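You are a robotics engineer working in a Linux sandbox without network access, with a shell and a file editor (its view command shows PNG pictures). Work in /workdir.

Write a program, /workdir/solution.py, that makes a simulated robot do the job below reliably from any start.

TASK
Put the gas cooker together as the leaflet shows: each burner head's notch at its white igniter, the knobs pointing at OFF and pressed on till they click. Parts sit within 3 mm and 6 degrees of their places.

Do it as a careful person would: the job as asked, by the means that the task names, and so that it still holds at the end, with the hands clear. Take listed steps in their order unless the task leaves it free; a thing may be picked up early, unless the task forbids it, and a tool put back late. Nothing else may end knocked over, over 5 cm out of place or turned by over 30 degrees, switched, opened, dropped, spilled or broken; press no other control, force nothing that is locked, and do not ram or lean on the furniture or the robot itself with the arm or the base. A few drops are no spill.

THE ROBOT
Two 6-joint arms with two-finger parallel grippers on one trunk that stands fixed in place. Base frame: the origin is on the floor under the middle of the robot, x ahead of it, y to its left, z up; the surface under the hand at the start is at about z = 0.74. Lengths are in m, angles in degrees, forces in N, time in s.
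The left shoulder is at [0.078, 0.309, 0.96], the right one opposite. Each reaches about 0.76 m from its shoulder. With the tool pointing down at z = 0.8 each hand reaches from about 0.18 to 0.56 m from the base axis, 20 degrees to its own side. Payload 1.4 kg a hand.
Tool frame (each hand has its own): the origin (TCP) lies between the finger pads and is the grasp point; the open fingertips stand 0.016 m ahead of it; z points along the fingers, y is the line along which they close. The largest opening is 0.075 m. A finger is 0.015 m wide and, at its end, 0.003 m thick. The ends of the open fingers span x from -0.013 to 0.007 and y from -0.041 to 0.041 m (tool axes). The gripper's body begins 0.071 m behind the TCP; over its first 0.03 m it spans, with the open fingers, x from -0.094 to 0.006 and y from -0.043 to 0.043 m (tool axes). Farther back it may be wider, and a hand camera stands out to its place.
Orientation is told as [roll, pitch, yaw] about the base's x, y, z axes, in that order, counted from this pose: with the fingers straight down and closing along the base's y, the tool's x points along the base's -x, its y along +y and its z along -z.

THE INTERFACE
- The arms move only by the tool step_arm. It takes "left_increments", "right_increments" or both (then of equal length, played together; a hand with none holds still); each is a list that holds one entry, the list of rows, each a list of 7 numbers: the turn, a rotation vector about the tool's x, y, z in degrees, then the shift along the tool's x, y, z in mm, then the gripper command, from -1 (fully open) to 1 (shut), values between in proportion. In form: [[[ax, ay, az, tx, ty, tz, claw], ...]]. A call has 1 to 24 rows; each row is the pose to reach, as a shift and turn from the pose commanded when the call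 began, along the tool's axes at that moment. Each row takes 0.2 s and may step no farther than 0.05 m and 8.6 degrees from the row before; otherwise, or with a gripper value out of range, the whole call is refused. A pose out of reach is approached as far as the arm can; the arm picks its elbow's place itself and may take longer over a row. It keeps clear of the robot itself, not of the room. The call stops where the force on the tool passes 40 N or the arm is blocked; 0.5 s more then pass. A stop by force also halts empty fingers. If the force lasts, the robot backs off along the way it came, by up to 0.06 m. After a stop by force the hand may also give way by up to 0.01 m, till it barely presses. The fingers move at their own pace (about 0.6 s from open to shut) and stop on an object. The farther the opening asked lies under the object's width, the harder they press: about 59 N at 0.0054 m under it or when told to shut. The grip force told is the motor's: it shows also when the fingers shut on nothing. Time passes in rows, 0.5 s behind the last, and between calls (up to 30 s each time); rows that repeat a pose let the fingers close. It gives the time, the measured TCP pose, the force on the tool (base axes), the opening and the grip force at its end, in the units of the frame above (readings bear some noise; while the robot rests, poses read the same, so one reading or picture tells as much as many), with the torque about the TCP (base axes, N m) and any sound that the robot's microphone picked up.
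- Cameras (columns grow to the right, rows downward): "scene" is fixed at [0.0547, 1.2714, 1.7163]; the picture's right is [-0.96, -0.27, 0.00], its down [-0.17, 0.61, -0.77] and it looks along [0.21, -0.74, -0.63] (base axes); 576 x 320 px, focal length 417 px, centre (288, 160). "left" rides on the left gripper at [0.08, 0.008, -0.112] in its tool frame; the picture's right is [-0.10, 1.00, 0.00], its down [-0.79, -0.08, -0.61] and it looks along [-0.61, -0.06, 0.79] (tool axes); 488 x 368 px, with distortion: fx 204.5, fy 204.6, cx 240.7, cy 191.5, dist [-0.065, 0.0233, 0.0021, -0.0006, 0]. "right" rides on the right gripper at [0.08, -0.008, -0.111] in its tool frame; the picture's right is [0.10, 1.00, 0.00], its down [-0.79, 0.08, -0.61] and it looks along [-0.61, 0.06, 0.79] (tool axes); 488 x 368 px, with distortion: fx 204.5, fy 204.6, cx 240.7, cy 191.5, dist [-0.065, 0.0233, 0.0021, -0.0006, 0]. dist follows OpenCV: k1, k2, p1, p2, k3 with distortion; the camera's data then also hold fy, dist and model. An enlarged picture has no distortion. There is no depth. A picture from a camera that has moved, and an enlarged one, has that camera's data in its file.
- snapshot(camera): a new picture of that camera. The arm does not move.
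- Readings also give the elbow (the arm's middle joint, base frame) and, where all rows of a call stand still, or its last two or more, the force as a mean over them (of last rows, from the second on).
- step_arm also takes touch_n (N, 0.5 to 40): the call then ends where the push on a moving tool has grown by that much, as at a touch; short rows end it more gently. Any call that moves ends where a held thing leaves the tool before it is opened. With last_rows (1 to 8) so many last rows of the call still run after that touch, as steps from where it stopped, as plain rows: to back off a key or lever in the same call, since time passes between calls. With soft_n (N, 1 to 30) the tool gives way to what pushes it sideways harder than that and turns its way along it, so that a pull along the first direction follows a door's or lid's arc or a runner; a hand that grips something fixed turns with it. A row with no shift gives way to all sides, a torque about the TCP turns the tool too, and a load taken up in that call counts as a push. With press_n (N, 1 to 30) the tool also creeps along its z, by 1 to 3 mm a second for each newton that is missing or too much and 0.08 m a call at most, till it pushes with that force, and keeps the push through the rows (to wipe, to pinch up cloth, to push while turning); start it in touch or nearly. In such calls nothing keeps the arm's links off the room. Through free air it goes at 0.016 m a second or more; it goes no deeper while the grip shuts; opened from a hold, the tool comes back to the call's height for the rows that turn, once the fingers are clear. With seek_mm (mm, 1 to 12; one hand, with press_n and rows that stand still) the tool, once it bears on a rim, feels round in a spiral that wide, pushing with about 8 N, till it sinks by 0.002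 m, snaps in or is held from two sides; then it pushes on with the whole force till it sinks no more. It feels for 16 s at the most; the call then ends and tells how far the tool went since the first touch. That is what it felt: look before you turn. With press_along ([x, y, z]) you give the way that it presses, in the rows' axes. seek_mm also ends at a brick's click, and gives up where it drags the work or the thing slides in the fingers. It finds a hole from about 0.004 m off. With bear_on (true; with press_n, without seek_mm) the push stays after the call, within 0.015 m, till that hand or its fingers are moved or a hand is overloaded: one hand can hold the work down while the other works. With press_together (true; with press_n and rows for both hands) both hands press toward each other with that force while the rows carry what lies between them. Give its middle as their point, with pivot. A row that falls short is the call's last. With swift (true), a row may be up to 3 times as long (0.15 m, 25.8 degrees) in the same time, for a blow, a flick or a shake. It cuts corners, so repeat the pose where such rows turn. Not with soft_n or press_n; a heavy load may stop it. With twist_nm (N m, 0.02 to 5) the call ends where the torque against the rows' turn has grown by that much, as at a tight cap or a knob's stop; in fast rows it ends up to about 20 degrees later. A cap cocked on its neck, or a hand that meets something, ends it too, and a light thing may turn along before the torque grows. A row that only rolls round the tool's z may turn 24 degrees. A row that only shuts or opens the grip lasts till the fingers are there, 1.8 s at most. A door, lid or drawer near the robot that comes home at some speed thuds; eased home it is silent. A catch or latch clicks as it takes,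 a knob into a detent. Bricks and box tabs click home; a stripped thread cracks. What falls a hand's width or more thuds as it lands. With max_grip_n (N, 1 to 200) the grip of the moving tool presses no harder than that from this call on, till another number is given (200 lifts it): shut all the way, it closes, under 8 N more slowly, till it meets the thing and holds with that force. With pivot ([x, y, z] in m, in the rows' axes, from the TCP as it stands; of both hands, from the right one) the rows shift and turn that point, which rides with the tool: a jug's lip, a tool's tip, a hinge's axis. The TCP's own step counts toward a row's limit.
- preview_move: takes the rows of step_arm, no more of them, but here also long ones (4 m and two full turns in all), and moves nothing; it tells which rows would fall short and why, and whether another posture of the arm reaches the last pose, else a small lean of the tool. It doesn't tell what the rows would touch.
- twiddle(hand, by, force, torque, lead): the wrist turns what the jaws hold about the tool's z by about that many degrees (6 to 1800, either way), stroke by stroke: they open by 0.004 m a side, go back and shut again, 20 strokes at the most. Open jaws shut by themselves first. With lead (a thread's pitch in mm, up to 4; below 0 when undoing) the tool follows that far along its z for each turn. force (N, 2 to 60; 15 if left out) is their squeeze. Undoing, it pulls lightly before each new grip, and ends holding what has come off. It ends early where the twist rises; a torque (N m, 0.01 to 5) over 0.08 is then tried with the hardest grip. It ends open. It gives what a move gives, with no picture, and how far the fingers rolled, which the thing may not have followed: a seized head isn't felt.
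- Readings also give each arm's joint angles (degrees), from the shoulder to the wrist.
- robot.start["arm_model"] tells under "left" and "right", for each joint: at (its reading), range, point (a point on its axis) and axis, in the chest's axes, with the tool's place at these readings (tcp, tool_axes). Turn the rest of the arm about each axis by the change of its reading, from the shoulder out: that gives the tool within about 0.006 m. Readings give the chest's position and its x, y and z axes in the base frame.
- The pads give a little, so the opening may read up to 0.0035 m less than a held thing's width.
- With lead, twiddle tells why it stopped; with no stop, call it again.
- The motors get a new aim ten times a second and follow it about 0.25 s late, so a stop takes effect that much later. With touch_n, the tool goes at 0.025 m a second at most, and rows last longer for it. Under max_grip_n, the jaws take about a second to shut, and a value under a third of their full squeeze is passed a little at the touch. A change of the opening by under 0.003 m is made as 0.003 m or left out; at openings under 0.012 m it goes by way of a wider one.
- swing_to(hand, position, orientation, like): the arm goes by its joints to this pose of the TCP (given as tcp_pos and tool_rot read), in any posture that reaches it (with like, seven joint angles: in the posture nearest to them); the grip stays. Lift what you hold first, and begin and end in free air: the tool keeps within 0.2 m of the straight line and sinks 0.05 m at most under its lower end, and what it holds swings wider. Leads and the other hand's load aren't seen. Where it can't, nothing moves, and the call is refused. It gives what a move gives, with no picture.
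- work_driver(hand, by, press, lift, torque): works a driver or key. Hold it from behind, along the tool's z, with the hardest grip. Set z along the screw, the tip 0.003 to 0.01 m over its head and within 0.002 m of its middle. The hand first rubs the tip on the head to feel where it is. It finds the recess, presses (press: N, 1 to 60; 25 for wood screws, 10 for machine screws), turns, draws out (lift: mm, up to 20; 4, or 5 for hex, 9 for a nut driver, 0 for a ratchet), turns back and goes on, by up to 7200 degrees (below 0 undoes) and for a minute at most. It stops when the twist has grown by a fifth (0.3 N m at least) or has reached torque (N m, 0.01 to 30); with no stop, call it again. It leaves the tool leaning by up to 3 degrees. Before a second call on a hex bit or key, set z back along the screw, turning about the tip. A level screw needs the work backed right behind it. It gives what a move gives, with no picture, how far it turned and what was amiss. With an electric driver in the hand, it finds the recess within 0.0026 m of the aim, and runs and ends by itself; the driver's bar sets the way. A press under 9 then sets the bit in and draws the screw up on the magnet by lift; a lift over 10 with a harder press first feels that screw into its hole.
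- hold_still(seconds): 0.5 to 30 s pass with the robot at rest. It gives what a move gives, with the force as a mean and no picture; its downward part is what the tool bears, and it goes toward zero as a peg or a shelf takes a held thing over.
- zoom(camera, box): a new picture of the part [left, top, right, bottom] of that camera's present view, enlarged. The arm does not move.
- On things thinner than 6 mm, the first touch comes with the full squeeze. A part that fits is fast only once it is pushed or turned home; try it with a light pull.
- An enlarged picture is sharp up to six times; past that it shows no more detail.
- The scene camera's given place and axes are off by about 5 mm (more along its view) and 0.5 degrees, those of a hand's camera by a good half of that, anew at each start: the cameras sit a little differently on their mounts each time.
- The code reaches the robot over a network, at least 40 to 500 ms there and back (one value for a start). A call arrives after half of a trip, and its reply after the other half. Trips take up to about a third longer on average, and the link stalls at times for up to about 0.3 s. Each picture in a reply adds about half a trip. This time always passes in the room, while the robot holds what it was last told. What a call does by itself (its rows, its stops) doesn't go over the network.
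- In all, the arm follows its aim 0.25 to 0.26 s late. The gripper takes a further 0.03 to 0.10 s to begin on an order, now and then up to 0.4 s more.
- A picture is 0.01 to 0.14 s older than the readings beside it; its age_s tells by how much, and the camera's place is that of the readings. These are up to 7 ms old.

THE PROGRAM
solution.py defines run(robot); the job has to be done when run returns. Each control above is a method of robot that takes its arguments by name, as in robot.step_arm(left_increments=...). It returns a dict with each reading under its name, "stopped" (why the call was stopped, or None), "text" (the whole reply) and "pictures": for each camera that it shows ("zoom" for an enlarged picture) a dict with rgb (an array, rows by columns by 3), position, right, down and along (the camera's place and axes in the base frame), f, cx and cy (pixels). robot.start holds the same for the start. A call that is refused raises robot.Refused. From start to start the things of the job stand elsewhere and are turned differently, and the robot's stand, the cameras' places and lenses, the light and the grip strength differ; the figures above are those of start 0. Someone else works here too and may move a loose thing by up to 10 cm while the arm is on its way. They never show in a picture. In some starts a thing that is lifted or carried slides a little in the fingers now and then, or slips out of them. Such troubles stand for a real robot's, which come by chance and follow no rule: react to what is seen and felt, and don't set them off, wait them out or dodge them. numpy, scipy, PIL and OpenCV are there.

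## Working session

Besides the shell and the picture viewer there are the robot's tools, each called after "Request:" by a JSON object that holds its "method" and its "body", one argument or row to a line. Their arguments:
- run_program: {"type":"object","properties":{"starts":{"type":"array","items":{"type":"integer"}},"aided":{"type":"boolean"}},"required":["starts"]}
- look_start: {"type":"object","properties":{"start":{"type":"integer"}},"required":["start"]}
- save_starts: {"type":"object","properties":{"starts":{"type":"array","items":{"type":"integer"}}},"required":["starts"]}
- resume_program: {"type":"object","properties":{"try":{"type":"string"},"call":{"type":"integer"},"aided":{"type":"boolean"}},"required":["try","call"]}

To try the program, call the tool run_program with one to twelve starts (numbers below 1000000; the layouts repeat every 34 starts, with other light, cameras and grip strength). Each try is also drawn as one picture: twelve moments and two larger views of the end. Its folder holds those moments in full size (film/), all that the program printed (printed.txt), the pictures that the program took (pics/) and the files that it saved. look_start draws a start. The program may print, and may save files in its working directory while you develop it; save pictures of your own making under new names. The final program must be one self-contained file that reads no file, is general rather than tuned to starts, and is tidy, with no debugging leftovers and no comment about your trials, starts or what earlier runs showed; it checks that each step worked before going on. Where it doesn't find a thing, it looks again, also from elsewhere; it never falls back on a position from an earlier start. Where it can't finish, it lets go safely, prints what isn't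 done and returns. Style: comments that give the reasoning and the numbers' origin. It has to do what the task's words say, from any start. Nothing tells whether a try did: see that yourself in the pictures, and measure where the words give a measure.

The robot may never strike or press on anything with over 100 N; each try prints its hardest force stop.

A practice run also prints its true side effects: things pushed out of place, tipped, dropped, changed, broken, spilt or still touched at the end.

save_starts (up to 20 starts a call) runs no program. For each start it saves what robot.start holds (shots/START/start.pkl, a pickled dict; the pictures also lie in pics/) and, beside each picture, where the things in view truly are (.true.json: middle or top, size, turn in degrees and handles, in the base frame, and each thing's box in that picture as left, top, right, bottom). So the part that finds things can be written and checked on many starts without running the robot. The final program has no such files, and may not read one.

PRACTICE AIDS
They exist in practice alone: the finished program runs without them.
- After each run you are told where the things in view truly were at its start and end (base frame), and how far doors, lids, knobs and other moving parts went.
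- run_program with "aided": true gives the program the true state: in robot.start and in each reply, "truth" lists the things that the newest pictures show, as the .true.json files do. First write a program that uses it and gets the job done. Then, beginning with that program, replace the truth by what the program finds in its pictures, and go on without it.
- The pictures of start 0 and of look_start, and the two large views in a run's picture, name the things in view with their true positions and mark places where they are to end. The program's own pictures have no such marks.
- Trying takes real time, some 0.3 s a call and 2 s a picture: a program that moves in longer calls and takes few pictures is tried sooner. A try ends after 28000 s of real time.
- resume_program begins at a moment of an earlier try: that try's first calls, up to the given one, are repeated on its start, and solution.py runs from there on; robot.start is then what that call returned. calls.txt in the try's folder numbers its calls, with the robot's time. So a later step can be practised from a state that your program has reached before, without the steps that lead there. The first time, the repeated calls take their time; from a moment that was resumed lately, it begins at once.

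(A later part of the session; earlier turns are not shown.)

```bash
cd /workdir && cat src/i_job.py
```

```text
# ---------------------------------------------------------------- the job

@contextmanager
def shunning(arm, T):
    """If the work at this tool pose goes wrong, the next plan avoids it.  A slip says nothing against it."""
    try:
        yield
    except Trouble as trouble:
        if "left the tool" not in str(trouble):
            arm.shunned.append(T)
        raise


class Fitting:
    """Steers the part in the fingers onto its seat, with a look after each move."""

    def __init__(self, eyes, arm, seat):
        self.eyes, self.arm, self.seat, self.kind = eyes, arm, seat, arm.load.kind
        self.shift = 0.0                                # of the aim, along the line of sight
        self.look()

    def look(self):
        """Measure the seat's pose, and how far the part is beside it, over it and turned from it."""
        eyes, arm = self.eyes, self.arm
        ahead = turn_z(math.atan2(arm.eye[1, 2], arm.eye[0, 2]))[:, 0]
        self.home = shifted(eyes.see_cooker(arm, [eyes.see_load(arm)]) @ self.seat, self.shift * ahead)
        miss = between(self.home, arm.tool @ arm.load.held)
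        self.aside, self.height, self.twist = np.linalg.norm(miss[:2]), miss[2], abs(miss[5]) * bool(self.kind.folds)

    def goal(self, height):
        return self.arm.load_to(raised(self.home, height))

    def lower_to(self, *heights, speed=0.025, free=False):
        self.arm.move(*map(self.goal, heights), speed=speed, free=free)
        self.look()

    def attempt(self, shift, rubbing):
        """Line the part up just over its seat, bring it in and push it home; False if it stays on the rim."""
        arm, kind, entry = self.arm, self.kind, self.kind.entry
        if shift != self.shift:
            self.shift = shift
            self.look()
        for _ in range(3):
            if self.aside < kind.slack and self.height > entry + 0.5 * MM:
                break
            self.lower_to(entry + 0.004, speed=0.04, free=self.height > entry + 2 * MM)
        self.lower_to(entry - 0.005)
        if rubbing and self.height > entry - 2 * MM:
            arm.rub(self.goal(min(self.height, entry)), 2.8 * MM)
            self.look()
        for _ in range(2):
            on_rim = self.height > (entry - MM if rubbing or self.aside > 2 * MM else entry + 2 * MM)
            if arm.latched or on_rim or (self.height < 2.5 * MM and self.twist < 1.5 * DEG):
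                break
            arm.press(4 if kind.rim else 1.5, self.goal(-2 * MM))   # a wide part would tip in the fingers
            self.look()
        down = self.height < max(3.2 * MM, entry / 2)
        if kind is not KNOB:
            return down
        for force in (16, 24, 30, 34):                  # such fits take 5 to 25 N, and the joints keep back some
            if down and self.twist < 3 * DEG and not arm.latched:
                arm.press(force, self.goal(0))
                if not arm.latched:
                    self.look()
        return arm.latched


class Job:
    def __init__(self, robot):
        self.world = World(robot)
        self.eyes = Eyes(robot, self.world)
        self.faults = []                                # what is amiss and cannot be mended

    def look_round(self):
        """Calibrate both hands on their fingers and on the cooker, and find all parts."""
        world, eyes = self.world, self.eyes
        mounted = {}
        for arm in world.arms:
            rest(world, arm)
            mounted[arm] = eyes.set_mount(arm)
        eyes.find_cooker()
        middle = world.cooker[:3, 3]
        for arm in sorted(world.arms, key=lambda a: a is not world.nearest_arm(middle)):
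            for swivel, height in ((0, HIGH_UP), (0.5, HIGH_UP - 0.05), (-0.5, HIGH_UP - 0.05)):
                with suppress(Trouble):                 # not every view is within both arms' reach
                    eyes.face(arm, middle, height, swivel)
                    mounted[arm] = mounted[arm] or eyes.set_mount(arm)
                    eyes.see_cooker(arm)
        eyes.survey(arm.tool[:3, 3] * (0.5, 1, 1))
        world.note_ground()

    # ------------------------------------------------------------ taking and leaving

    def over(self, arm, T, part):
        """The pose some way over T that leaves the wide open hand 12 mm of room and the part in its sight."""
        points, obstacles = hand_points(OPEN), self.world.obstacles()
        options = [arm.tool_at(arm.joints_near(raised(T, height))) for height in np.arange(0.04, 0.15, 0.01)]
        return max(options, key=lambda P: (min(0.012, clearance(carried(P, points), obstacles)),
                                           min(0.8, in_sight(part, P @ arm.mount))))

    def pick(self, part, arm, grasp):
        """Take the part; False if it is no longer where the plan had it."""
        world, eyes, kind = self.world, self.eyes, part.kind
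        planned, turn_known = part.place, part.turn_known
        arm.opening = OPEN
        travel(world, arm, self.over(arm, grasp.tool(planned @ grasp.swing, kind.way_off(grasp)), part))
        place = planned
        for closer in (False, True):
            if in_sight(part, arm.eye) > 0.4:           # else the last look has to do
                place = eyes.see_part(arm, part, 0.008 if closer else 0.02)
            if place is None:
                world.lose(part, doubted=True)
                return False
            if turn_known and not part.turn_known and not closer:
                return False
            if grasp.back is None and place[:3, 2] @ planned[:3, 2] > math.cos(10 * DEG):
                # The hand keeps its attitude over a tumbled part, as it has little room there.
                place = shifted(planned, carried(place - planned, kind.rim * UP))
            change = between(planned, place)
            if np.linalg.norm(change[:3]) > 0.02 or np.linalg.norm(change[3:]) > 10 * DEG:
                return False
            T, poised = (grasp.tool(place @ grasp.swing, off) for off in (0, kind.way_off(grasp)))
            if not closer:
                arm.set_fingers(grasp.opening)
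                if BODY.gaps(carried(T, hand_points(OPEN))).min() < 0.035 and not arm.may_go(poised, T):
                    raise Trouble("the robot's body is in the way")
                arm.move(raised(poised, 0.015), poised)
        for _ in range(3):                              # the joints stick and slip by a millimetre or two
            arm.move(T, speed=0.04, free=False)
            if np.linalg.norm(between(T, arm.tool)[:3]) < 2 * MM:
                break
        if np.linalg.norm(between(T, arm.tool)[:3]) > 6 * MM:   # shutting the fingers now would lever at things
            world.shaken = True
            arm.move(poised, speed=0.04, free=False)
            raise Trouble(f"something keeps the hand from the {kind.name}")
        part.held, part.grasp = inverse(arm.tool) @ place @ grasp.swing, grasp
        arm.hold(part)
        arm.set_fingers(0)
        if abs(arm.width - grasp.span) > 3.5 * MM or arm.width < MM:
            self.let_go(arm)
            if place is planned or planned[2, 3] != TABLE:      # it was never in sight, or may be no part at all
                world.lose(part, doubted=True)
            raise Trouble(f"the fingers missed the {kind.name}")
        arm.move(raised(arm.tool, 0.015), speed=0.05)
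        with suppress(Trouble):                         # it is measured again before it is put anywhere
            eyes.see_load(arm)
        return True

    def let_go(self, arm):
        """Open the fingers and draw them off the part."""
        part, grasp = arm.load, arm.load.grasp
        part.place, part.held = arm.tool @ part.held, None
        arm.hold(None)
        arm.set_fingers(grasp.opening)
        T = grasp.tool(arm.tool @ inverse(grasp.place), part.kind.way_off(grasp))
        arm.move(arm.tool_at(arm.joints_near(T)), speed=0.06, free=False)

    def put_down(self, arm, spot=None):
        """Set the part down on the table, at this pose or else where it comes handy."""
        world, part = self.world, arm.load
        if spot is None:
            spots = free_spots(world, part, arm, [arm])[:3] + [part.place[:3, 3]] * int(part.place[2, 3] == TABLE)
            grasp = Grasp(inverse(part.held), part.grasp.back, 0, part.grasp.span, part.grasp.opening)
            _, spot = landing(world, arm, part, grasp, spots)
            if spot is None:
                raise Trouble(f"there is no place to put the {part.kind.name} down")
        travel(world, arm, raised(spot, 0.02) @ inverse(part.held))
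        with suppress(Trouble):                         # the table needs no exact aim
            self.eyes.see_load(arm)
        arm.move(arm.load_to(raised(spot, -3 * MM)), speed=0.04, free=False)
        self.let_go(arm)
        part.place = spot
        if tilt_of(spot) > DEG:                         # it topples from there
            world.lose(part)

    def recover(self, arm):
        """After a mishap: put down what the fingers still hold, or note that it has fallen."""
        part = arm.load
        if part is None:
            return
        arm.set_fingers(0)
        if arm.width > MM:
            return self.put_down(arm)
        part.place, part.held = arm.tool @ part.held, None
        arm.hold(None)
        self.world.lose(part)

    # ------------------------------------------------------------ putting on

    def put_on(self, arm, seat):
        """Steer the part in the fingers onto its seat and let go of it there."""
        world, part = self.world, arm.load
        travel(world, arm, raised(world.cooker @ seat, part.kind.hover) @ inverse(part.held))
        world.shaken, shaken = True, world.shaken       # a fitting that fails may well have moved something
        fitting = Fitting(self.eyes, arm, seat)
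        fitting.lower_to(part.kind.hover - 0.008, part.kind.entry + 0.006, speed=0.06, free=True)
        # The camera is least sure along its line of sight, so later attempts aim a little nearer and farther.
        # Rubbing on a head rolls it round in its cup, so what goes on a head relies on its chamfer at first.
        on_head = part.kind in (RING, LARGE_CAP, SMALL_CAP)
        if not any(fitting.attempt(shift * MM, rubbing=k > 3 or not on_head)
                   for k, shift in enumerate((0, 0, 1.3, -1.3, 0, 2.2, -2.2))):
            raise Trouble(f"the {part.kind.name} does not go on")
        part.home, part.seat, world.shaken = seat, seat, shaken
        self.let_go(arm)
        arm.follow([arm.joints_near(self.over(arm, raised(arm.tool, -0.015), part))])
        arm.set_fingers(OPEN)

    def is_home(self, part, found):
        """Judge a sighting of a part that should be on its seat, and note it if it is good."""
        if found is None:
            return False
        miss = between(part.home, found)
        # The task allows 3 mm and 6 degrees; the rest is left for the measurement's error.  Beyond
        # that, a round part that lies level is in its recess, which leaves it less than 2 mm of play.
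        if np.linalg.norm(miss[:3]) > 3.2 * MM or tilt_of(found) > 2.5 * DEG or abs(miss[5]) > 4.2 * DEG:
            return False
        part.seat = part.home @ flat(*miss[:2] * 0.7, 0, miss[5])
        return True

    def examine(self, part, found=None):
        """Look at a part from up to three sides, till it is seen to be home; else note that it is not."""
        world, place = self.world, self.world.where(part)[:3, 3]
        arm, looks = world.nearest_arm(place), 0
        for swivel in (0, 0.5, -0.5):
            with suppress(Trouble):                     # not every view is within reach
                self.eyes.face(arm, place, HOB + 0.11, swivel)
                seen, looks = self.eyes.see_seated(arm, part), looks + 1
                if self.is_home(part, seen):
                    return True
                found = found if seen is None else seen
        if found is not None or (looks and not world.over(part)):
            world.unseat(part, found)
        return False

    def check(self, arm, part):
        """See that the part just put on has stayed there."""
        found = None
        with suppress(Trouble):
            found = self.eyes.see_seated(arm, part)
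        if self.is_home(part, found):
            return
        if part.kind is KNOB and arm.latched:           # it holds too fast to be turned or drawn off
            self.faults.append("A knob has clicked on, but it is not seen to point at OFF.")
        elif not self.examine(part, found):
            raise Trouble(f"the {part.kind.name} is not seen on its seat")

    def inspect(self):
        """Look once more at the parts that can be seen, which a hand or a falling part may have touched."""
        world = self.world
        for part in sorted(world.parts, key=lambda p: (KINDS.index(p.kind), world.where(p)[1, 3]), reverse=True):
            if part.seat is not None and part.kind is not KNOB:
                if part.kind is TRAY or all(p.kind is SUPPORT for p in world.over(part)):
                    self.examine(part)
        world.shaken = False

    def hunt(self):
        """Find the parts that were lost.  One that was let fall over its seat may have dropped right in."""
        world, near = self.world, self.world.losses[-1]
        for kind, seat in self.open_seats():
            gap = np.linalg.norm(((world.cooker @ seat)[:3, 3] - near)[:2])
            if kind in self.eyes.missing() and kind is not KNOB and gap < 0.04:
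                part = Part(kind, None)
                part.home = part.seat = seat
                world.parts.append(part)
                self.examine(part)
                break
        if self.eyes.missing():
            self.eyes.survey(near)

    # ------------------------------------------------------------ the whole

    def open_seats(self):
        """The seats that are still empty, in the leaflet's order, and within a step from left to right."""
        world, seats = self.world, []
        for step in STEPS:
            jobs = [(kind, flat(x * MM, y * MM, kind.seated, kind.yaw)) for kind, (x, y) in step]
            seats += sorted(jobs, key=lambda job: -(world.cooker @ job[1])[1, 3])
        return [(kind, seat) for kind, seat in seats
                if not any(p.kind is kind and np.linalg.norm((p.seat - seat)[:3, 3]) < 0.01 for p in world.seated())]

    def carry(self, part, seat):
        """Bring the part one stage nearer to its seat or, without one, off the cooker."""
        world = self.world
        plan = make_plan(world, part, seat if part.turn_known else None)    # on a free spot its turn will show
        arm, grasp = plan.arm, plan.grasp
        if arm is None:
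            world.lose(part, doubted=True)              # it may have been misjudged
            failure = Stuck if count_near(world.losses, world.losses[-1]) > 3 else Trouble
            raise failure(f"neither hand can get at the {part.kind.name}")
        with shunning(arm, grasp.tool(part.place @ grasp.swing)):
            if not self.pick(part, arm, grasp):
                return
        if plan.seat is None:
            return self.put_down(arm, plan.spot)
        with shunning(arm, grasp.tool(world.cooker @ plan.seat)):
            self.put_on(arm, plan.seat)
            self.check(arm, part)
        for arm in world.arms:
            arm.shunned.clear()

    def advance(self):
        """Do what is next; False when nothing is left to do."""
        world = self.world
        for arm in world.arms:
            self.recover(arm)
        if self.eyes.missing():
            self.hunt()
        strays = [p for p in world.loose() if world.over_cooker(p.place[:3, 3])]
        if strays:
            self.carry(max(strays, key=lambda p: carried(p.place, p.kind.points)[:, 2].max()), None)
        elif world.shaken or not self.open_seats():
            self.inspect()
        else:
            kind, seat = self.open_seats()[0]
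            # The left one of two like parts goes to the left seat, which is served first.
            self.carry(max((p for p in world.loose() if p.kind is kind), key=lambda p: p.place[1, 3]), seat)
            return True
        return bool(self.open_seats())

    def assemble(self):
        fewest, tries = len(WANTED), 0
        while tries < 16:                               # a tumbled part takes up to six stages to its seat
            try:
                if not self.advance():
                    return
            except Trouble as trouble:
                print(f"Trying anew, as {trouble}.")
            left = len(self.open_seats())
            fewest, tries = min(fewest, left), 0 if left < fewest else tries + 1
        raise Stuck("a step fails again and again")

    def finish(self):
        """Leave nothing in the fingers, and the hands clear."""
        for arm in self.world.arms:
            with suppress(Trouble):
                self.recover(arm)
            if arm.load:
                with suppress(Trouble):                 # as a last resort, straight down till it touches
                    arm.send([arm.joints_near(raised(arm.tool, -k * 0.01))
                              for k in range(1, int((arm.tool[2, 3] - TABLE) / 0.01))], touch_n=10)
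                with suppress(Trouble):
                    self.let_go(arm)
            with suppress(Trouble):
                rest(self.world, arm)


def run(robot):
    job = Job(robot)
    try:
        job.look_round()
        job.assemble()
    except (Stuck, Trouble, robot.Refused) as trouble:
        print(f"Stopped, as {trouble}.")
    job.finish()
    undone = job.faults + [f"Not put on: {kind.name}." for kind, _ in job.open_seats()]
    print("\n".join(undone) or "The cooker is put together.")
```

```bash
cd /workdir && cat src/d_arm.py src/e_kinds.py
```

```text
# ---------------------------------------------------------------- the arms

# The chain of robot.start["arm_model"]: azimuth, shoulder, elbow, wrist pitch, yaw and roll.
UPPER, FORE, BEND = 0.264, math.hypot(0.06, 0.245), math.atan2(0.06, 0.245)
WRIST, TOOL = 0.0741, np.array([0.044, 0, 0.1663])
LOW = np.array([-110, -84, 22, -86, -86, -116]) * DEG   # the joints' ranges, less about 2 degrees
HIGH = np.array([110, 114, 170, 86, 86, 116]) * DEG
FRICTION = np.array([0.17, 0.8, 0.55, 0.45, 0.55, 0.4]) * DEG   # how far each joint trails its command
YIELD = np.array([0, 0.7, 0.62, 3.4, 3.4, 3.4]) * DEG   # how far it gives way per N m, from its force readings
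PLAY = 0.14 * DEG                                       # the azimuth's gear play, to each side
OPEN = 0.075
FLIP = np.diag([-1.0, 1, -1])                           # the tool's axes at roll = pitch = yaw = 0


def forward(q):
    """The tool's pose, from the foot of the arm."""
    a, b, c = q[1], q[1] + q[2], q[1] + q[2] + q[3]
    out = 0.02 + UPPER * math.sin(a) + FORE * math.sin(b - BEND) + WRIST * math.sin(c)
    up = UPPER * math.cos(a) + FORE * math.cos(b - BEND) + WRIST * math.cos(c)
    R = turn_z(q[0]) @ turn_y(c) @ turn_x(q[4]) @ turn_z(q[5])
    return pose(R, np.array([out * math.cos(q[0]), out * math.sin(q[0]), up]) + R @ TOOL)


def backward(T):
    """The joint angles for a tool pose, elbow up; None if the arm is too short."""
    x, y, z = T[:3, 3] - T[:3, :3] @ TOOL
    azimuth = math.atan2(y, x)
    R = turn_z(-azimuth) @ T[:3, :3]
    pitch = math.atan2(R[0, 2], R[2, 2]) % (2 * math.pi)
    out, up = math.hypot(x, y) - 0.02 - WRIST * math.sin(pitch), z - WRIST * math.cos(pitch)
    cosine = (out * out + up * up - UPPER ** 2 - FORE ** 2) / (2 * UPPER * FORE)
    if abs(cosine) > 1:
        return None
    bend = math.acos(cosine)
    shoulder = math.atan2(out, up) - math.atan2(FORE * math.sin(bend), UPPER + FORE * cosine)
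    return np.array([azimuth, shoulder, bend + BEND, pitch - shoulder - bend - BEND,
                     -math.asin(max(-1.0, min(1.0, R[1, 2]))), math.atan2(R[1, 0], R[1, 1])])


class Arm:
    """One arm with its camera.  `q` are the joints as read; `tool` is where the hand really is."""

    def __init__(self, robot, name, error):
        self.robot, self.name = robot, name
        self.foot = np.array([0.06, 0.3 if name == "left" else -0.3, 0.96])
        self.error = error                              # six joint offsets and a shift of the foot
        # Beyond the load's sag, a joint's command less its reading is friction times its direction plus a rest.
        self.lag = np.column_stack([FRICTION, 0 * FRICTION])
        self.lag_doubt = np.array([np.diag([0.3 * f, 0.3 * f]) ** 2 for f in FRICTION])
        self.q, self.play, self.opening = None, 0.0, OPEN
        self.latched = False                            # whether a snap was heard, and no pop since
        self.note(robot.start)
        self.aim = None                                 # the joints last commanded, where known
        self.lens = View(robot.start["pictures"][name])
        self.mount = inverse(self.tool) @ self.lens.told    # the camera in the tool's frame
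        self.load = None                                # the part in the fingers
        self.shunned = []                               # tool poses at which the present part has gone wrong

    def note(self, reply):
        j, side = np.array(reply[self.name + "_joint angles"]) * DEG, np.sign(-self.foot[1])
        q = np.array([side * j[0], j[1], j[3], j[4], side * (j[5] - 90 * DEG), side * j[6]])
        if self.q is not None:                          # the arm trails the motor by the play
            self.play = np.clip(self.play - (q[0] - self.q[0]), -PLAY, PLAY)
        self.q, self.width, self.reply = q, reply[self.name + "_width"], reply
        for sound in re.findall("snap|click|pop", "".join(re.findall("heard:.*", reply.get("text", "")))):
            self.latched = sound != "pop"

    def tool_at(self, q, play=0.0):
        q = q + self.error[:6]
        q[0] += play
        return shifted(forward(q), self.foot + self.error[6:])

    @property
    def tool(self):
        return self.tool_at(self.q, self.play)

    @property
    def eye(self):
        return self.tool @ self.mount

    def joints(self, T, margin=0.0):
        """The readings that put the tool at T; None if out of reach."""
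        q = backward(shifted(T, -self.foot - self.error[6:]))
        if q is not None:
            q -= self.error[:6]
            if (q > LOW + margin).all() and (q < HIGH - margin).all():
                return q
        return None

    def line(self, start, end):
        """Joint angles along the straight way between two tool poses."""
        way = between(start, end)
        count = 1 + int(np.linalg.norm(way[:3]) / 0.015)
        if self.joints(end) is None:
            raise Trouble("out of reach")
        return [self.joints_near(start @ from_vector(way * k / count)) for k in range(1, count + 1)]

    def joints_near(self, T):
        """Joints for T; where that is out of reach, for a pose that leans out more and lies nearer."""
        out = (T[:3, 3] - self.foot) * (1, 1, 0)
        out /= np.linalg.norm(out)
        for k in range(25):
            q = self.joints(pose(turn(np.cross(out, UP) * k * 2 * DEG) @ T[:3, :3], T[:3, 3] - k * 2 * MM * out))
            if q is not None:
                return q
        raise Trouble("out of reach")

    def load_to(self, place):
        """The tool's pose that brings the load to `place`; at the end of the reach it may tilt by 3 degrees."""
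        across = np.cross(place[:3, 3] - self.foot, UP)
        across /= np.linalg.norm(across)
        for tilt in np.arange(0, 3.1, 0.5) * DEG:
            T = pose(turn(tilt * across) @ place[:3, :3], place[:3, 3]) @ inverse(self.load.held)
            if self.joints(T) is not None:
                return T
        raise Trouble("out of reach")

    def order(self, control, **arguments):
        """Call a control that moves the arm; it has to run to its end."""
        self.aim = None
        try:
            self.note(control(**arguments))
        except self.robot.Refused as refusal:
            raise Trouble(f"a move was refused: {refusal}") from None
        if self.reply["stopped"] or "out of reach" in self.reply["text"]:
            raise Trouble(f"a move ended early: {self.reply['stopped'] or 'out of reach'}")

    def swing(self, q):
        """An absolute move; it also makes the commanded pose known again."""
        T = shifted(forward(q), self.foot)
        R = T[:3, :3] @ FLIP
        angles = math.atan2(R[2, 1], R[2, 2]), -math.asin(R[2, 0]), math.atan2(R[1, 0], R[0, 0])
        self.order(self.robot.swing_to, hand=self.name, position=T[:3, 3].tolist(),
                   orientation=[a / DEG for a in angles], like=list(self.reply[self.name + "_joint angles"]))
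        self.aim = q

    def rows(self, start, poses):
        """The argument of step_arm that leads from one commanded pose through others."""
        ways, claw = [between(start, T) for T in poses], 1 - 2 * self.opening / OPEN
        return {self.name + "_increments": [[[*(w[3:] / DEG).tolist(), *(w[:3] / MM).tolist(), claw] for w in ways]]}

    def commanded(self):
        if self.aim is None:
            self.swing(self.q)
        return forward(self.aim)

    def may_go(self, *poses):
        """Ask the robot whether it would let the tool go through these poses."""
        start, postures = self.commanded(), [self.joints(T) for T in poses]
        if any(q is None for q in postures):
            return False
        return "short" not in self.robot.preview_move(**self.rows(start, map(forward, postures)))["text"]

    def send(self, aims, **options):
        """Command joint angles, one set a row."""
        poses = [self.commanded()]
        for q in aims:                                  # split what exceeds a row's 50 mm and 8.6 degrees
            last = poses[-1]
            way = between(last, forward(q))
            count = 1 + int(max(np.linalg.norm(way[:3]) / 0.048, np.linalg.norm(way[3:]) / (8.3 * DEG)))
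            poses += [last @ from_vector(way * k / count) for k in range(1, count + 1)]
        for first in range(1, len(poses), 24):
            self.order(self.robot.step_arm, **self.rows(poses[first - 1], poses[first:first + 24]), **options)
        self.aim = aims[-1]

    def sag(self, q, push=0.0):
        """How far each joint has to be commanded ahead to bear the load, or to push it down (N)."""
        if self.load is None:
            return np.zeros(6)
        here, *nudged = ((forward(q + nudge) @ self.load.held)[2, 3] for nudge in 1e-4 * np.eye(7, 6, -1))
        return YIELD * (self.load.kind.weight - push) * (np.array(nudged) - here) / 1e-4

    def follow(self, path, speed=0.15, free=True, push=0.0):
        """Move through joint angles, each joint commanded ahead by its friction, its sag and its play.

        In `free` air the arm has to arrive, and its lag there refines the friction figures."""
        self.commanded()
        here = self.q + [self.play, 0, 0, 0, 0, 0]
        path = np.array([here, *path])
        ways = [between(forward(a), forward(b)) for a, b in zip(path, path[1:])]
        # Turning the hand by a radian counts like 0.25 m of travel.
        ends = np.cumsum([0] + [max(np.linalg.norm(w[:3]), 0.25 * np.linalg.norm(w[3:]), 1e-6) for w in ways])
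        count = math.ceil(ends[-1] / (0.2 * speed))
        if count > 2:                                   # start and stop at half speed
            marks = np.r_[0, np.arange(0.5, count), count] / count
        else:
            marks = np.arange(count + 1) / count
        steps = np.column_stack([np.interp(marks * ends[-1], ends, column) for column in path.T])
        moves = np.diff(steps, axis=0)
        moving = np.abs(moves).sum(0) > 0.05 * DEG      # less is below what a joint can do
        aims = steps[1:] + np.sign(moves) * moving * self.lag[:, 0] + self.lag[:, 1]
        aims += [self.sag(q, push) for q in steps[1:]]
        aims[:, 0] += np.sign(moves[:, 0]) * PLAY if moving[0] else -self.play
        self.send(aims)
        self.lag_doubt[:, 1, 1] += ends[-1] * (0.5 * FRICTION) ** 2
        if free:
            lag = self.aim - self.q - self.sag(self.q)
            if np.abs(lag).max() > 4 * DEG:
                self.aim = None
                raise Trouble("the arm fell short")
            last = moves[-2:].sum(0)
            for j in np.flatnonzero((np.abs(last) > 0.5 * DEG) & (last * moves[-1] > 0)):
                rate, doubt = np.array([np.sign(last[j]), 1]), self.lag_doubt[j]
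                gain = doubt @ rate / (rate @ doubt @ rate + (0.25 * DEG) ** 2)
                self.lag[j] += gain * (lag[j] - rate @ self.lag[j])
                doubt -= np.outer(gain, rate @ doubt)

    def hold(self, part):
        """Note a new load, or None; the joints' sag changes with it."""
        self.load, self.latched = part, self.latched and part is None
        self.lag[:, 1] = 0
        self.lag_doubt[:, 0, 1] = self.lag_doubt[:, 1, 0] = 0
        self.lag_doubt[:, 1, 1] = (FRICTION * (0.4 if part else 0.3)) ** 2

    def move(self, *poses, speed=0.08, free=True):
        """Go in straight lines through the tool poses."""
        self.follow([q for a, b in zip((self.tool, *poses), poses) for q in self.line(a, b)], speed, free)

    def rub(self, middle, radius):
        """Slide the load round a tool pose and back to it, pressed just hard enough to drop into a hole."""
        angles = np.linspace(0, 4 * math.pi, 25)
        shifts = [turn_z(a) @ (radius * math.sin(a / 4) ** 0.5, 0, 0) for a in angles[:-1]] + [0]
        self.follow([self.joints_near(shifted(middle, shift)) for shift in shifts], 0.01, False, push=1.2)

    def press(self, force, goal):
        """Push the load straight down with this force, follow it to a tool pose, and ease off there.

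        Each joint is commanded ahead by just what it will yield, so the hand neither leans nor slides."""
        end = self.joints_near(goal)
        postures = np.vstack([[self.q] * 4, np.linspace(self.q, end, 4), [end] * 7])
        shares = np.r_[1:7, 6, 6, 6:-1:-1] / 6
        try:
            self.send([np.clip(q + self.sag(q, force * share), LOW, HIGH) for q, share in zip(postures, shares)])
        except Trouble:                                 # the robot may take so long a lead for a blocked arm
            self.swing(end)

    def set_fingers(self, opening):
        """Open or shut on the spot."""
        self.commanded()
        self.opening = opening
        self.send([self.aim] * 2)

    def picture(self, points=None, margin=0.0):
        """A picture from the hand: all of it, or enlarged round world points."""
        box = None
        if points is not None:
            points = carried(inverse(self.eye), points)
            pixels, size = self.lens.project(points), self.lens.size
            pad = margin / np.linalg.norm(points, axis=1).min() * self.lens.focal[0]
            low, high = np.maximum(pixels.min(0) - pad, 0), np.minimum(pixels.max(0) + pad, size)
            half = size / 2 * max(1 / 6, *((high - low) / size))    # sharp up to six times
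            middle = np.clip((low + high) / 2, half, size - half)
            if half[0] < 0.4 * size[0]:
                box = [*(middle - half).tolist(), *(middle + half).tolist()]
        reply = self.robot.zoom(camera=self.name, box=box) if box else self.robot.snapshot(camera=self.name)
        return View(reply["pictures"]["zoom" if box else self.name])


# ---------------------------------------------------------------- the parts

HEADINGS = 36                                           # grasps are tried every 10 degrees
ANY = range(HEADINGS)
TURNS = [flat(0, 0, 0, step * 2 * math.pi / HEADINGS) for step in ANY]
OFF_NOTCH = [k for k in ANY if 4 <= k % 18 <= 14]       # no finger within 40 degrees of a head's notch
ARMS = range(0, HEADINGS, HEADINGS // 4)                # along the arms of a pan support


class Grasp:
    """The tool's pose in the part's frame, and the way the fingers come off it.

    back: that way, in the part's frame; None for straight up in the room;
    span, opening: the fingers' width on the part and on the way to it;
    steps: the headings at which it can be used;
    swing: how the part moves, in its own frame, as the fingers shut on it."""

    def __init__(self, place, back, cost, span, opening, steps=ANY, swing=np.eye(4)):
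        self.place, self.back, self.cost, self.steps, self.swing = place, back, cost, steps, swing
        self.span, self.opening = span, opening

    def turned(self, step):
        Z = TURNS[step]
        return Grasp(Z @ self.place, Z[:3, :3] @ self.back, self.cost, self.span, self.opening,
                     swing=Z @ self.swing @ Z.T)

    def tool(self, part_place, off=0.0):
        return shifted(part_place @ self.place, off * (UP if self.back is None else part_place[:3, :3] @ self.back))


def pinch(lean):
    """The tool's pose with upright pads whose deepest point is at the origin."""
    R = hand_down(0, lean * DEG)
    pad = R @ (0.25 + 4.5 * np.clip(lean / 30, -1, 1), 0, 16)       # a little inside the fingertip's lower corner
    lowest = min((R @ (x, 0, z))[2] for x, z, _ in FINGER[:2])
    return pose(R, np.array([-pad[0], 0, -lowest]) * MM)


def side_grasps(depth, span, opening, steps=ANY, at=(0, 0), cost=0.0, leans=(-25, -12, 0, 12, 24, 34, 42, 48)):
    """The pads upright, the fingertips reaching down to `depth` (mm over the part's foot).

    Leaning about the closing line leaves the part level; leaning out adds to the arm's reach, and
    leaning in keeps the camera off the robot's platform."""
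    return [Grasp(shifted(pinch(lean), np.array([*at, depth]) * MM), UP, cost + 0.3 * (lean / 30) ** 2,
                  span * MM, opening * MM, steps) for lean in leans]


def wall_grasps(slope=41.5, radius=60.3, depth=7):
    """The tray's wall between the pads, the fingers sloping as it does."""
    grasps = []
    sloped = hand_down(0, slope * DEG)
    for roll in (-90, 90):
        for lean in (-12, 0, 12):
            R = sloped @ turn_z(roll * DEG) @ turn_y(-lean * DEG)
            tip = np.array([-radius, 0, depth + abs(lean) / 12]) * MM
            grasps.append(Grasp(pose(R, tip - R @ (0, 0, TIP[2])), -sloped[:, 2], abs(lean) / 60, 4 * MM, 13 * MM))
    return grasps


def bore_grasps():
    """For a flame ring where the wide open hand does not fit: one finger in its bore."""
    return [g for side in (-1, 1) for g in side_grasps(9.5, 18.5, 32, ANY, (0, side * 19.5), 2, (-8, 6, 20))]


def post_grasps():
    """For a pan support at the end of the reach: its nearest post, also askew, so that it swings round."""
    grasps = []
    for skew in (0, -13, 13, -26, 26, -37, 37):
        for g in side_grasps(45, 3, 22, ARMS, (-68, 0), 0.3 + abs(skew) / 20, (44, 50, 55, 60)):
            g.swing = flat(-73 * MM, 0, 0, skew * DEG) @ flat(73 * MM, 0, 0)
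            grasps.append(g)
    return grasps


class Kind:
    """What holds for all parts of one sort; lengths are given in mm.

    weight: in N, by how far the joints yield to it;
    folds: how many turns about its axis look alike, 0 for a round part;
    seated: the height of its foot over the top sheet when it is home, `yaw` its turn there;
    entry, hover: how far above that it begins to go on, and is clear of everything at its seat;
    rim: how high over its foot the fingers can span it, however it lies; 0 where it is too wide."""

    def __init__(self, name, shape, radius, height, weight, folds, seated, entry, hover, grasps,
                 rim=0, yaw=0, slack=1.4):
        self.name, self.shape, self.weight, self.folds, self.grasps = name, shape, weight, folds, grasps
        self.yaw = yaw * DEG
        self.radius, self.height, self.seated, self.entry, self.hover, self.rim, self.slack = (
            v * MM for v in (radius, height, seated, entry, hover, rim, slack))
        self.members = [(shape, np.eye(4))]
        self.turns = range(0, HEADINGS, HEADINGS // folds if folds else 1)
        ring = [turn_z(a) @ (self.radius, 0, 0) for a in np.arange(0, 360, 20) * DEG]
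        self.points = np.array([p * k + z * UP for p in ring for k, z in ((1, 0), (0.5, 0), (1, self.height))])

    def way_off(self, grasp):
        """How far back from the grasp the fingertips are 6 mm over the part's top."""
        if grasp.back is None:
            return self.radius + 12 * MM
        return (self.height + 6 * MM - carried(grasp.place, TIP)[2]) / grasp.back[2]

    def lying(self, R):
        """The part's pose when it lies over the origin, turned by R."""
        return pose(R, -np.r_[R[:2, 2] * self.height / 2, (self.points @ R[2]).min()])

    @cached_property
    def attitudes(self):
        """How it may lie after a fall, in steps that an outline's fit can bridge; the wide parts only lean."""
        step, most = (22.5 * DEG, math.pi) if self.rim else (10 * DEG, 50 * DEG)
        spins = (0, 60, 120) if self.shape.fillets else (0,)        # a handle looks different as it turns
        return [self.lying(turn_z(a) @ turn_y(tilt) @ turn_z(spin * DEG))
                for tilt in np.arange(0, most + step / 2, step)
                for a in np.linspace(0, 2 * math.pi, max(1, round(2 * math.pi * math.sin(tilt) / step)), endpoint=False)
                for spin in spins]


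TRAY = Kind("tray", tray_shape(), 68, 14, 1.0, 0, 0, 6, 45, wall_grasps())
LARGE_HEAD = Kind("large head", head_shape(29, 19.15, 5.27, 14.4), 29, 26, 1.7, 1, 7.7, 12.5, 38,
                  side_grasps(13, 57, 70, OFF_NOTCH), rim=19.5)
SMALL_HEAD = Kind("small head", head_shape(23, 14.15, 4.2, 10.4), 23, 26, 0.85, 1, 7.7, 12.5, 38,
                  side_grasps(13, 45, 58, OFF_NOTCH), rim=19.5)
RING = Kind("flame ring", ring_shape(), 29, 15, 1.8, 0, 27.7, 6, 30,
            bore_grasps() + side_grasps(7.5, 57, 70), rim=10.5)
LARGE_CAP = Kind("large cap", cap_shape(29.5, 11.5), 29.5, 14, 1.3, 0, 36.7, 5, 30, side_grasps(6, 57.5, 70), rim=9)
SMALL_CAP = Kind("small cap", cap_shape(23.5, 12.5), 23.5, 14, 0.75, 0, 27.7, 5, 30, side_grasps(6, 45.5, 58), rim=9)
SUPPORT = Kind("pan support", support_shape(), 78, 59, 1.85, 4, 0, 14, 60,
               side_grasps(45, 3, 22, ARMS, (-54, 0)) + side_grasps(45, 3, 22, ARMS, (54, 0)) + post_grasps(), yaw=45)
KNOB = Kind("knob", knob_shape(), 18, 21, 0.2, 1, 3.5, 11, 35,
            side_grasps(10.5, 11, 25, (9, 27)) + side_grasps(3, 33.5, 48, cost=0.5), rim=4.5, slack=0.9)
KNOB.points = np.vstack([KNOB.points * (1, 1, 9 / 21), KNOB.points * (5.65 / 18, 16.5 / 18, 1)])  # skirt and handle

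# The leaflet's steps in their order; within a step the order is free.
STEPS = ([(TRAY, LARGE), (TRAY, SMALL)], [(LARGE_HEAD, LARGE), (SMALL_HEAD, SMALL)], [(RING, LARGE)],
         [(LARGE_CAP, LARGE), (SMALL_CAP, SMALL)], [(SUPPORT, LARGE), (SUPPORT, SMALL)],
         [(KNOB, SPINDLES[0]), (KNOB, SPINDLES[1])])
WANTED = [kind for step in STEPS for kind, _ in step]
KINDS = list(dict.fromkeys(WANTED))


class Part:
    def __init__(self, kind, place):
        self.kind = kind
        self.place = place                              # in the room, while it lies loose
        self.home = self.seat = None                    # in the cooker's frame, once it is on: as meant, as seen
        self.held = None                                # in the tool's frame, while it is carried
        self.grasp = None
        self.turn_known = not kind.folds                # whether its notch, line or arms have been seen
```

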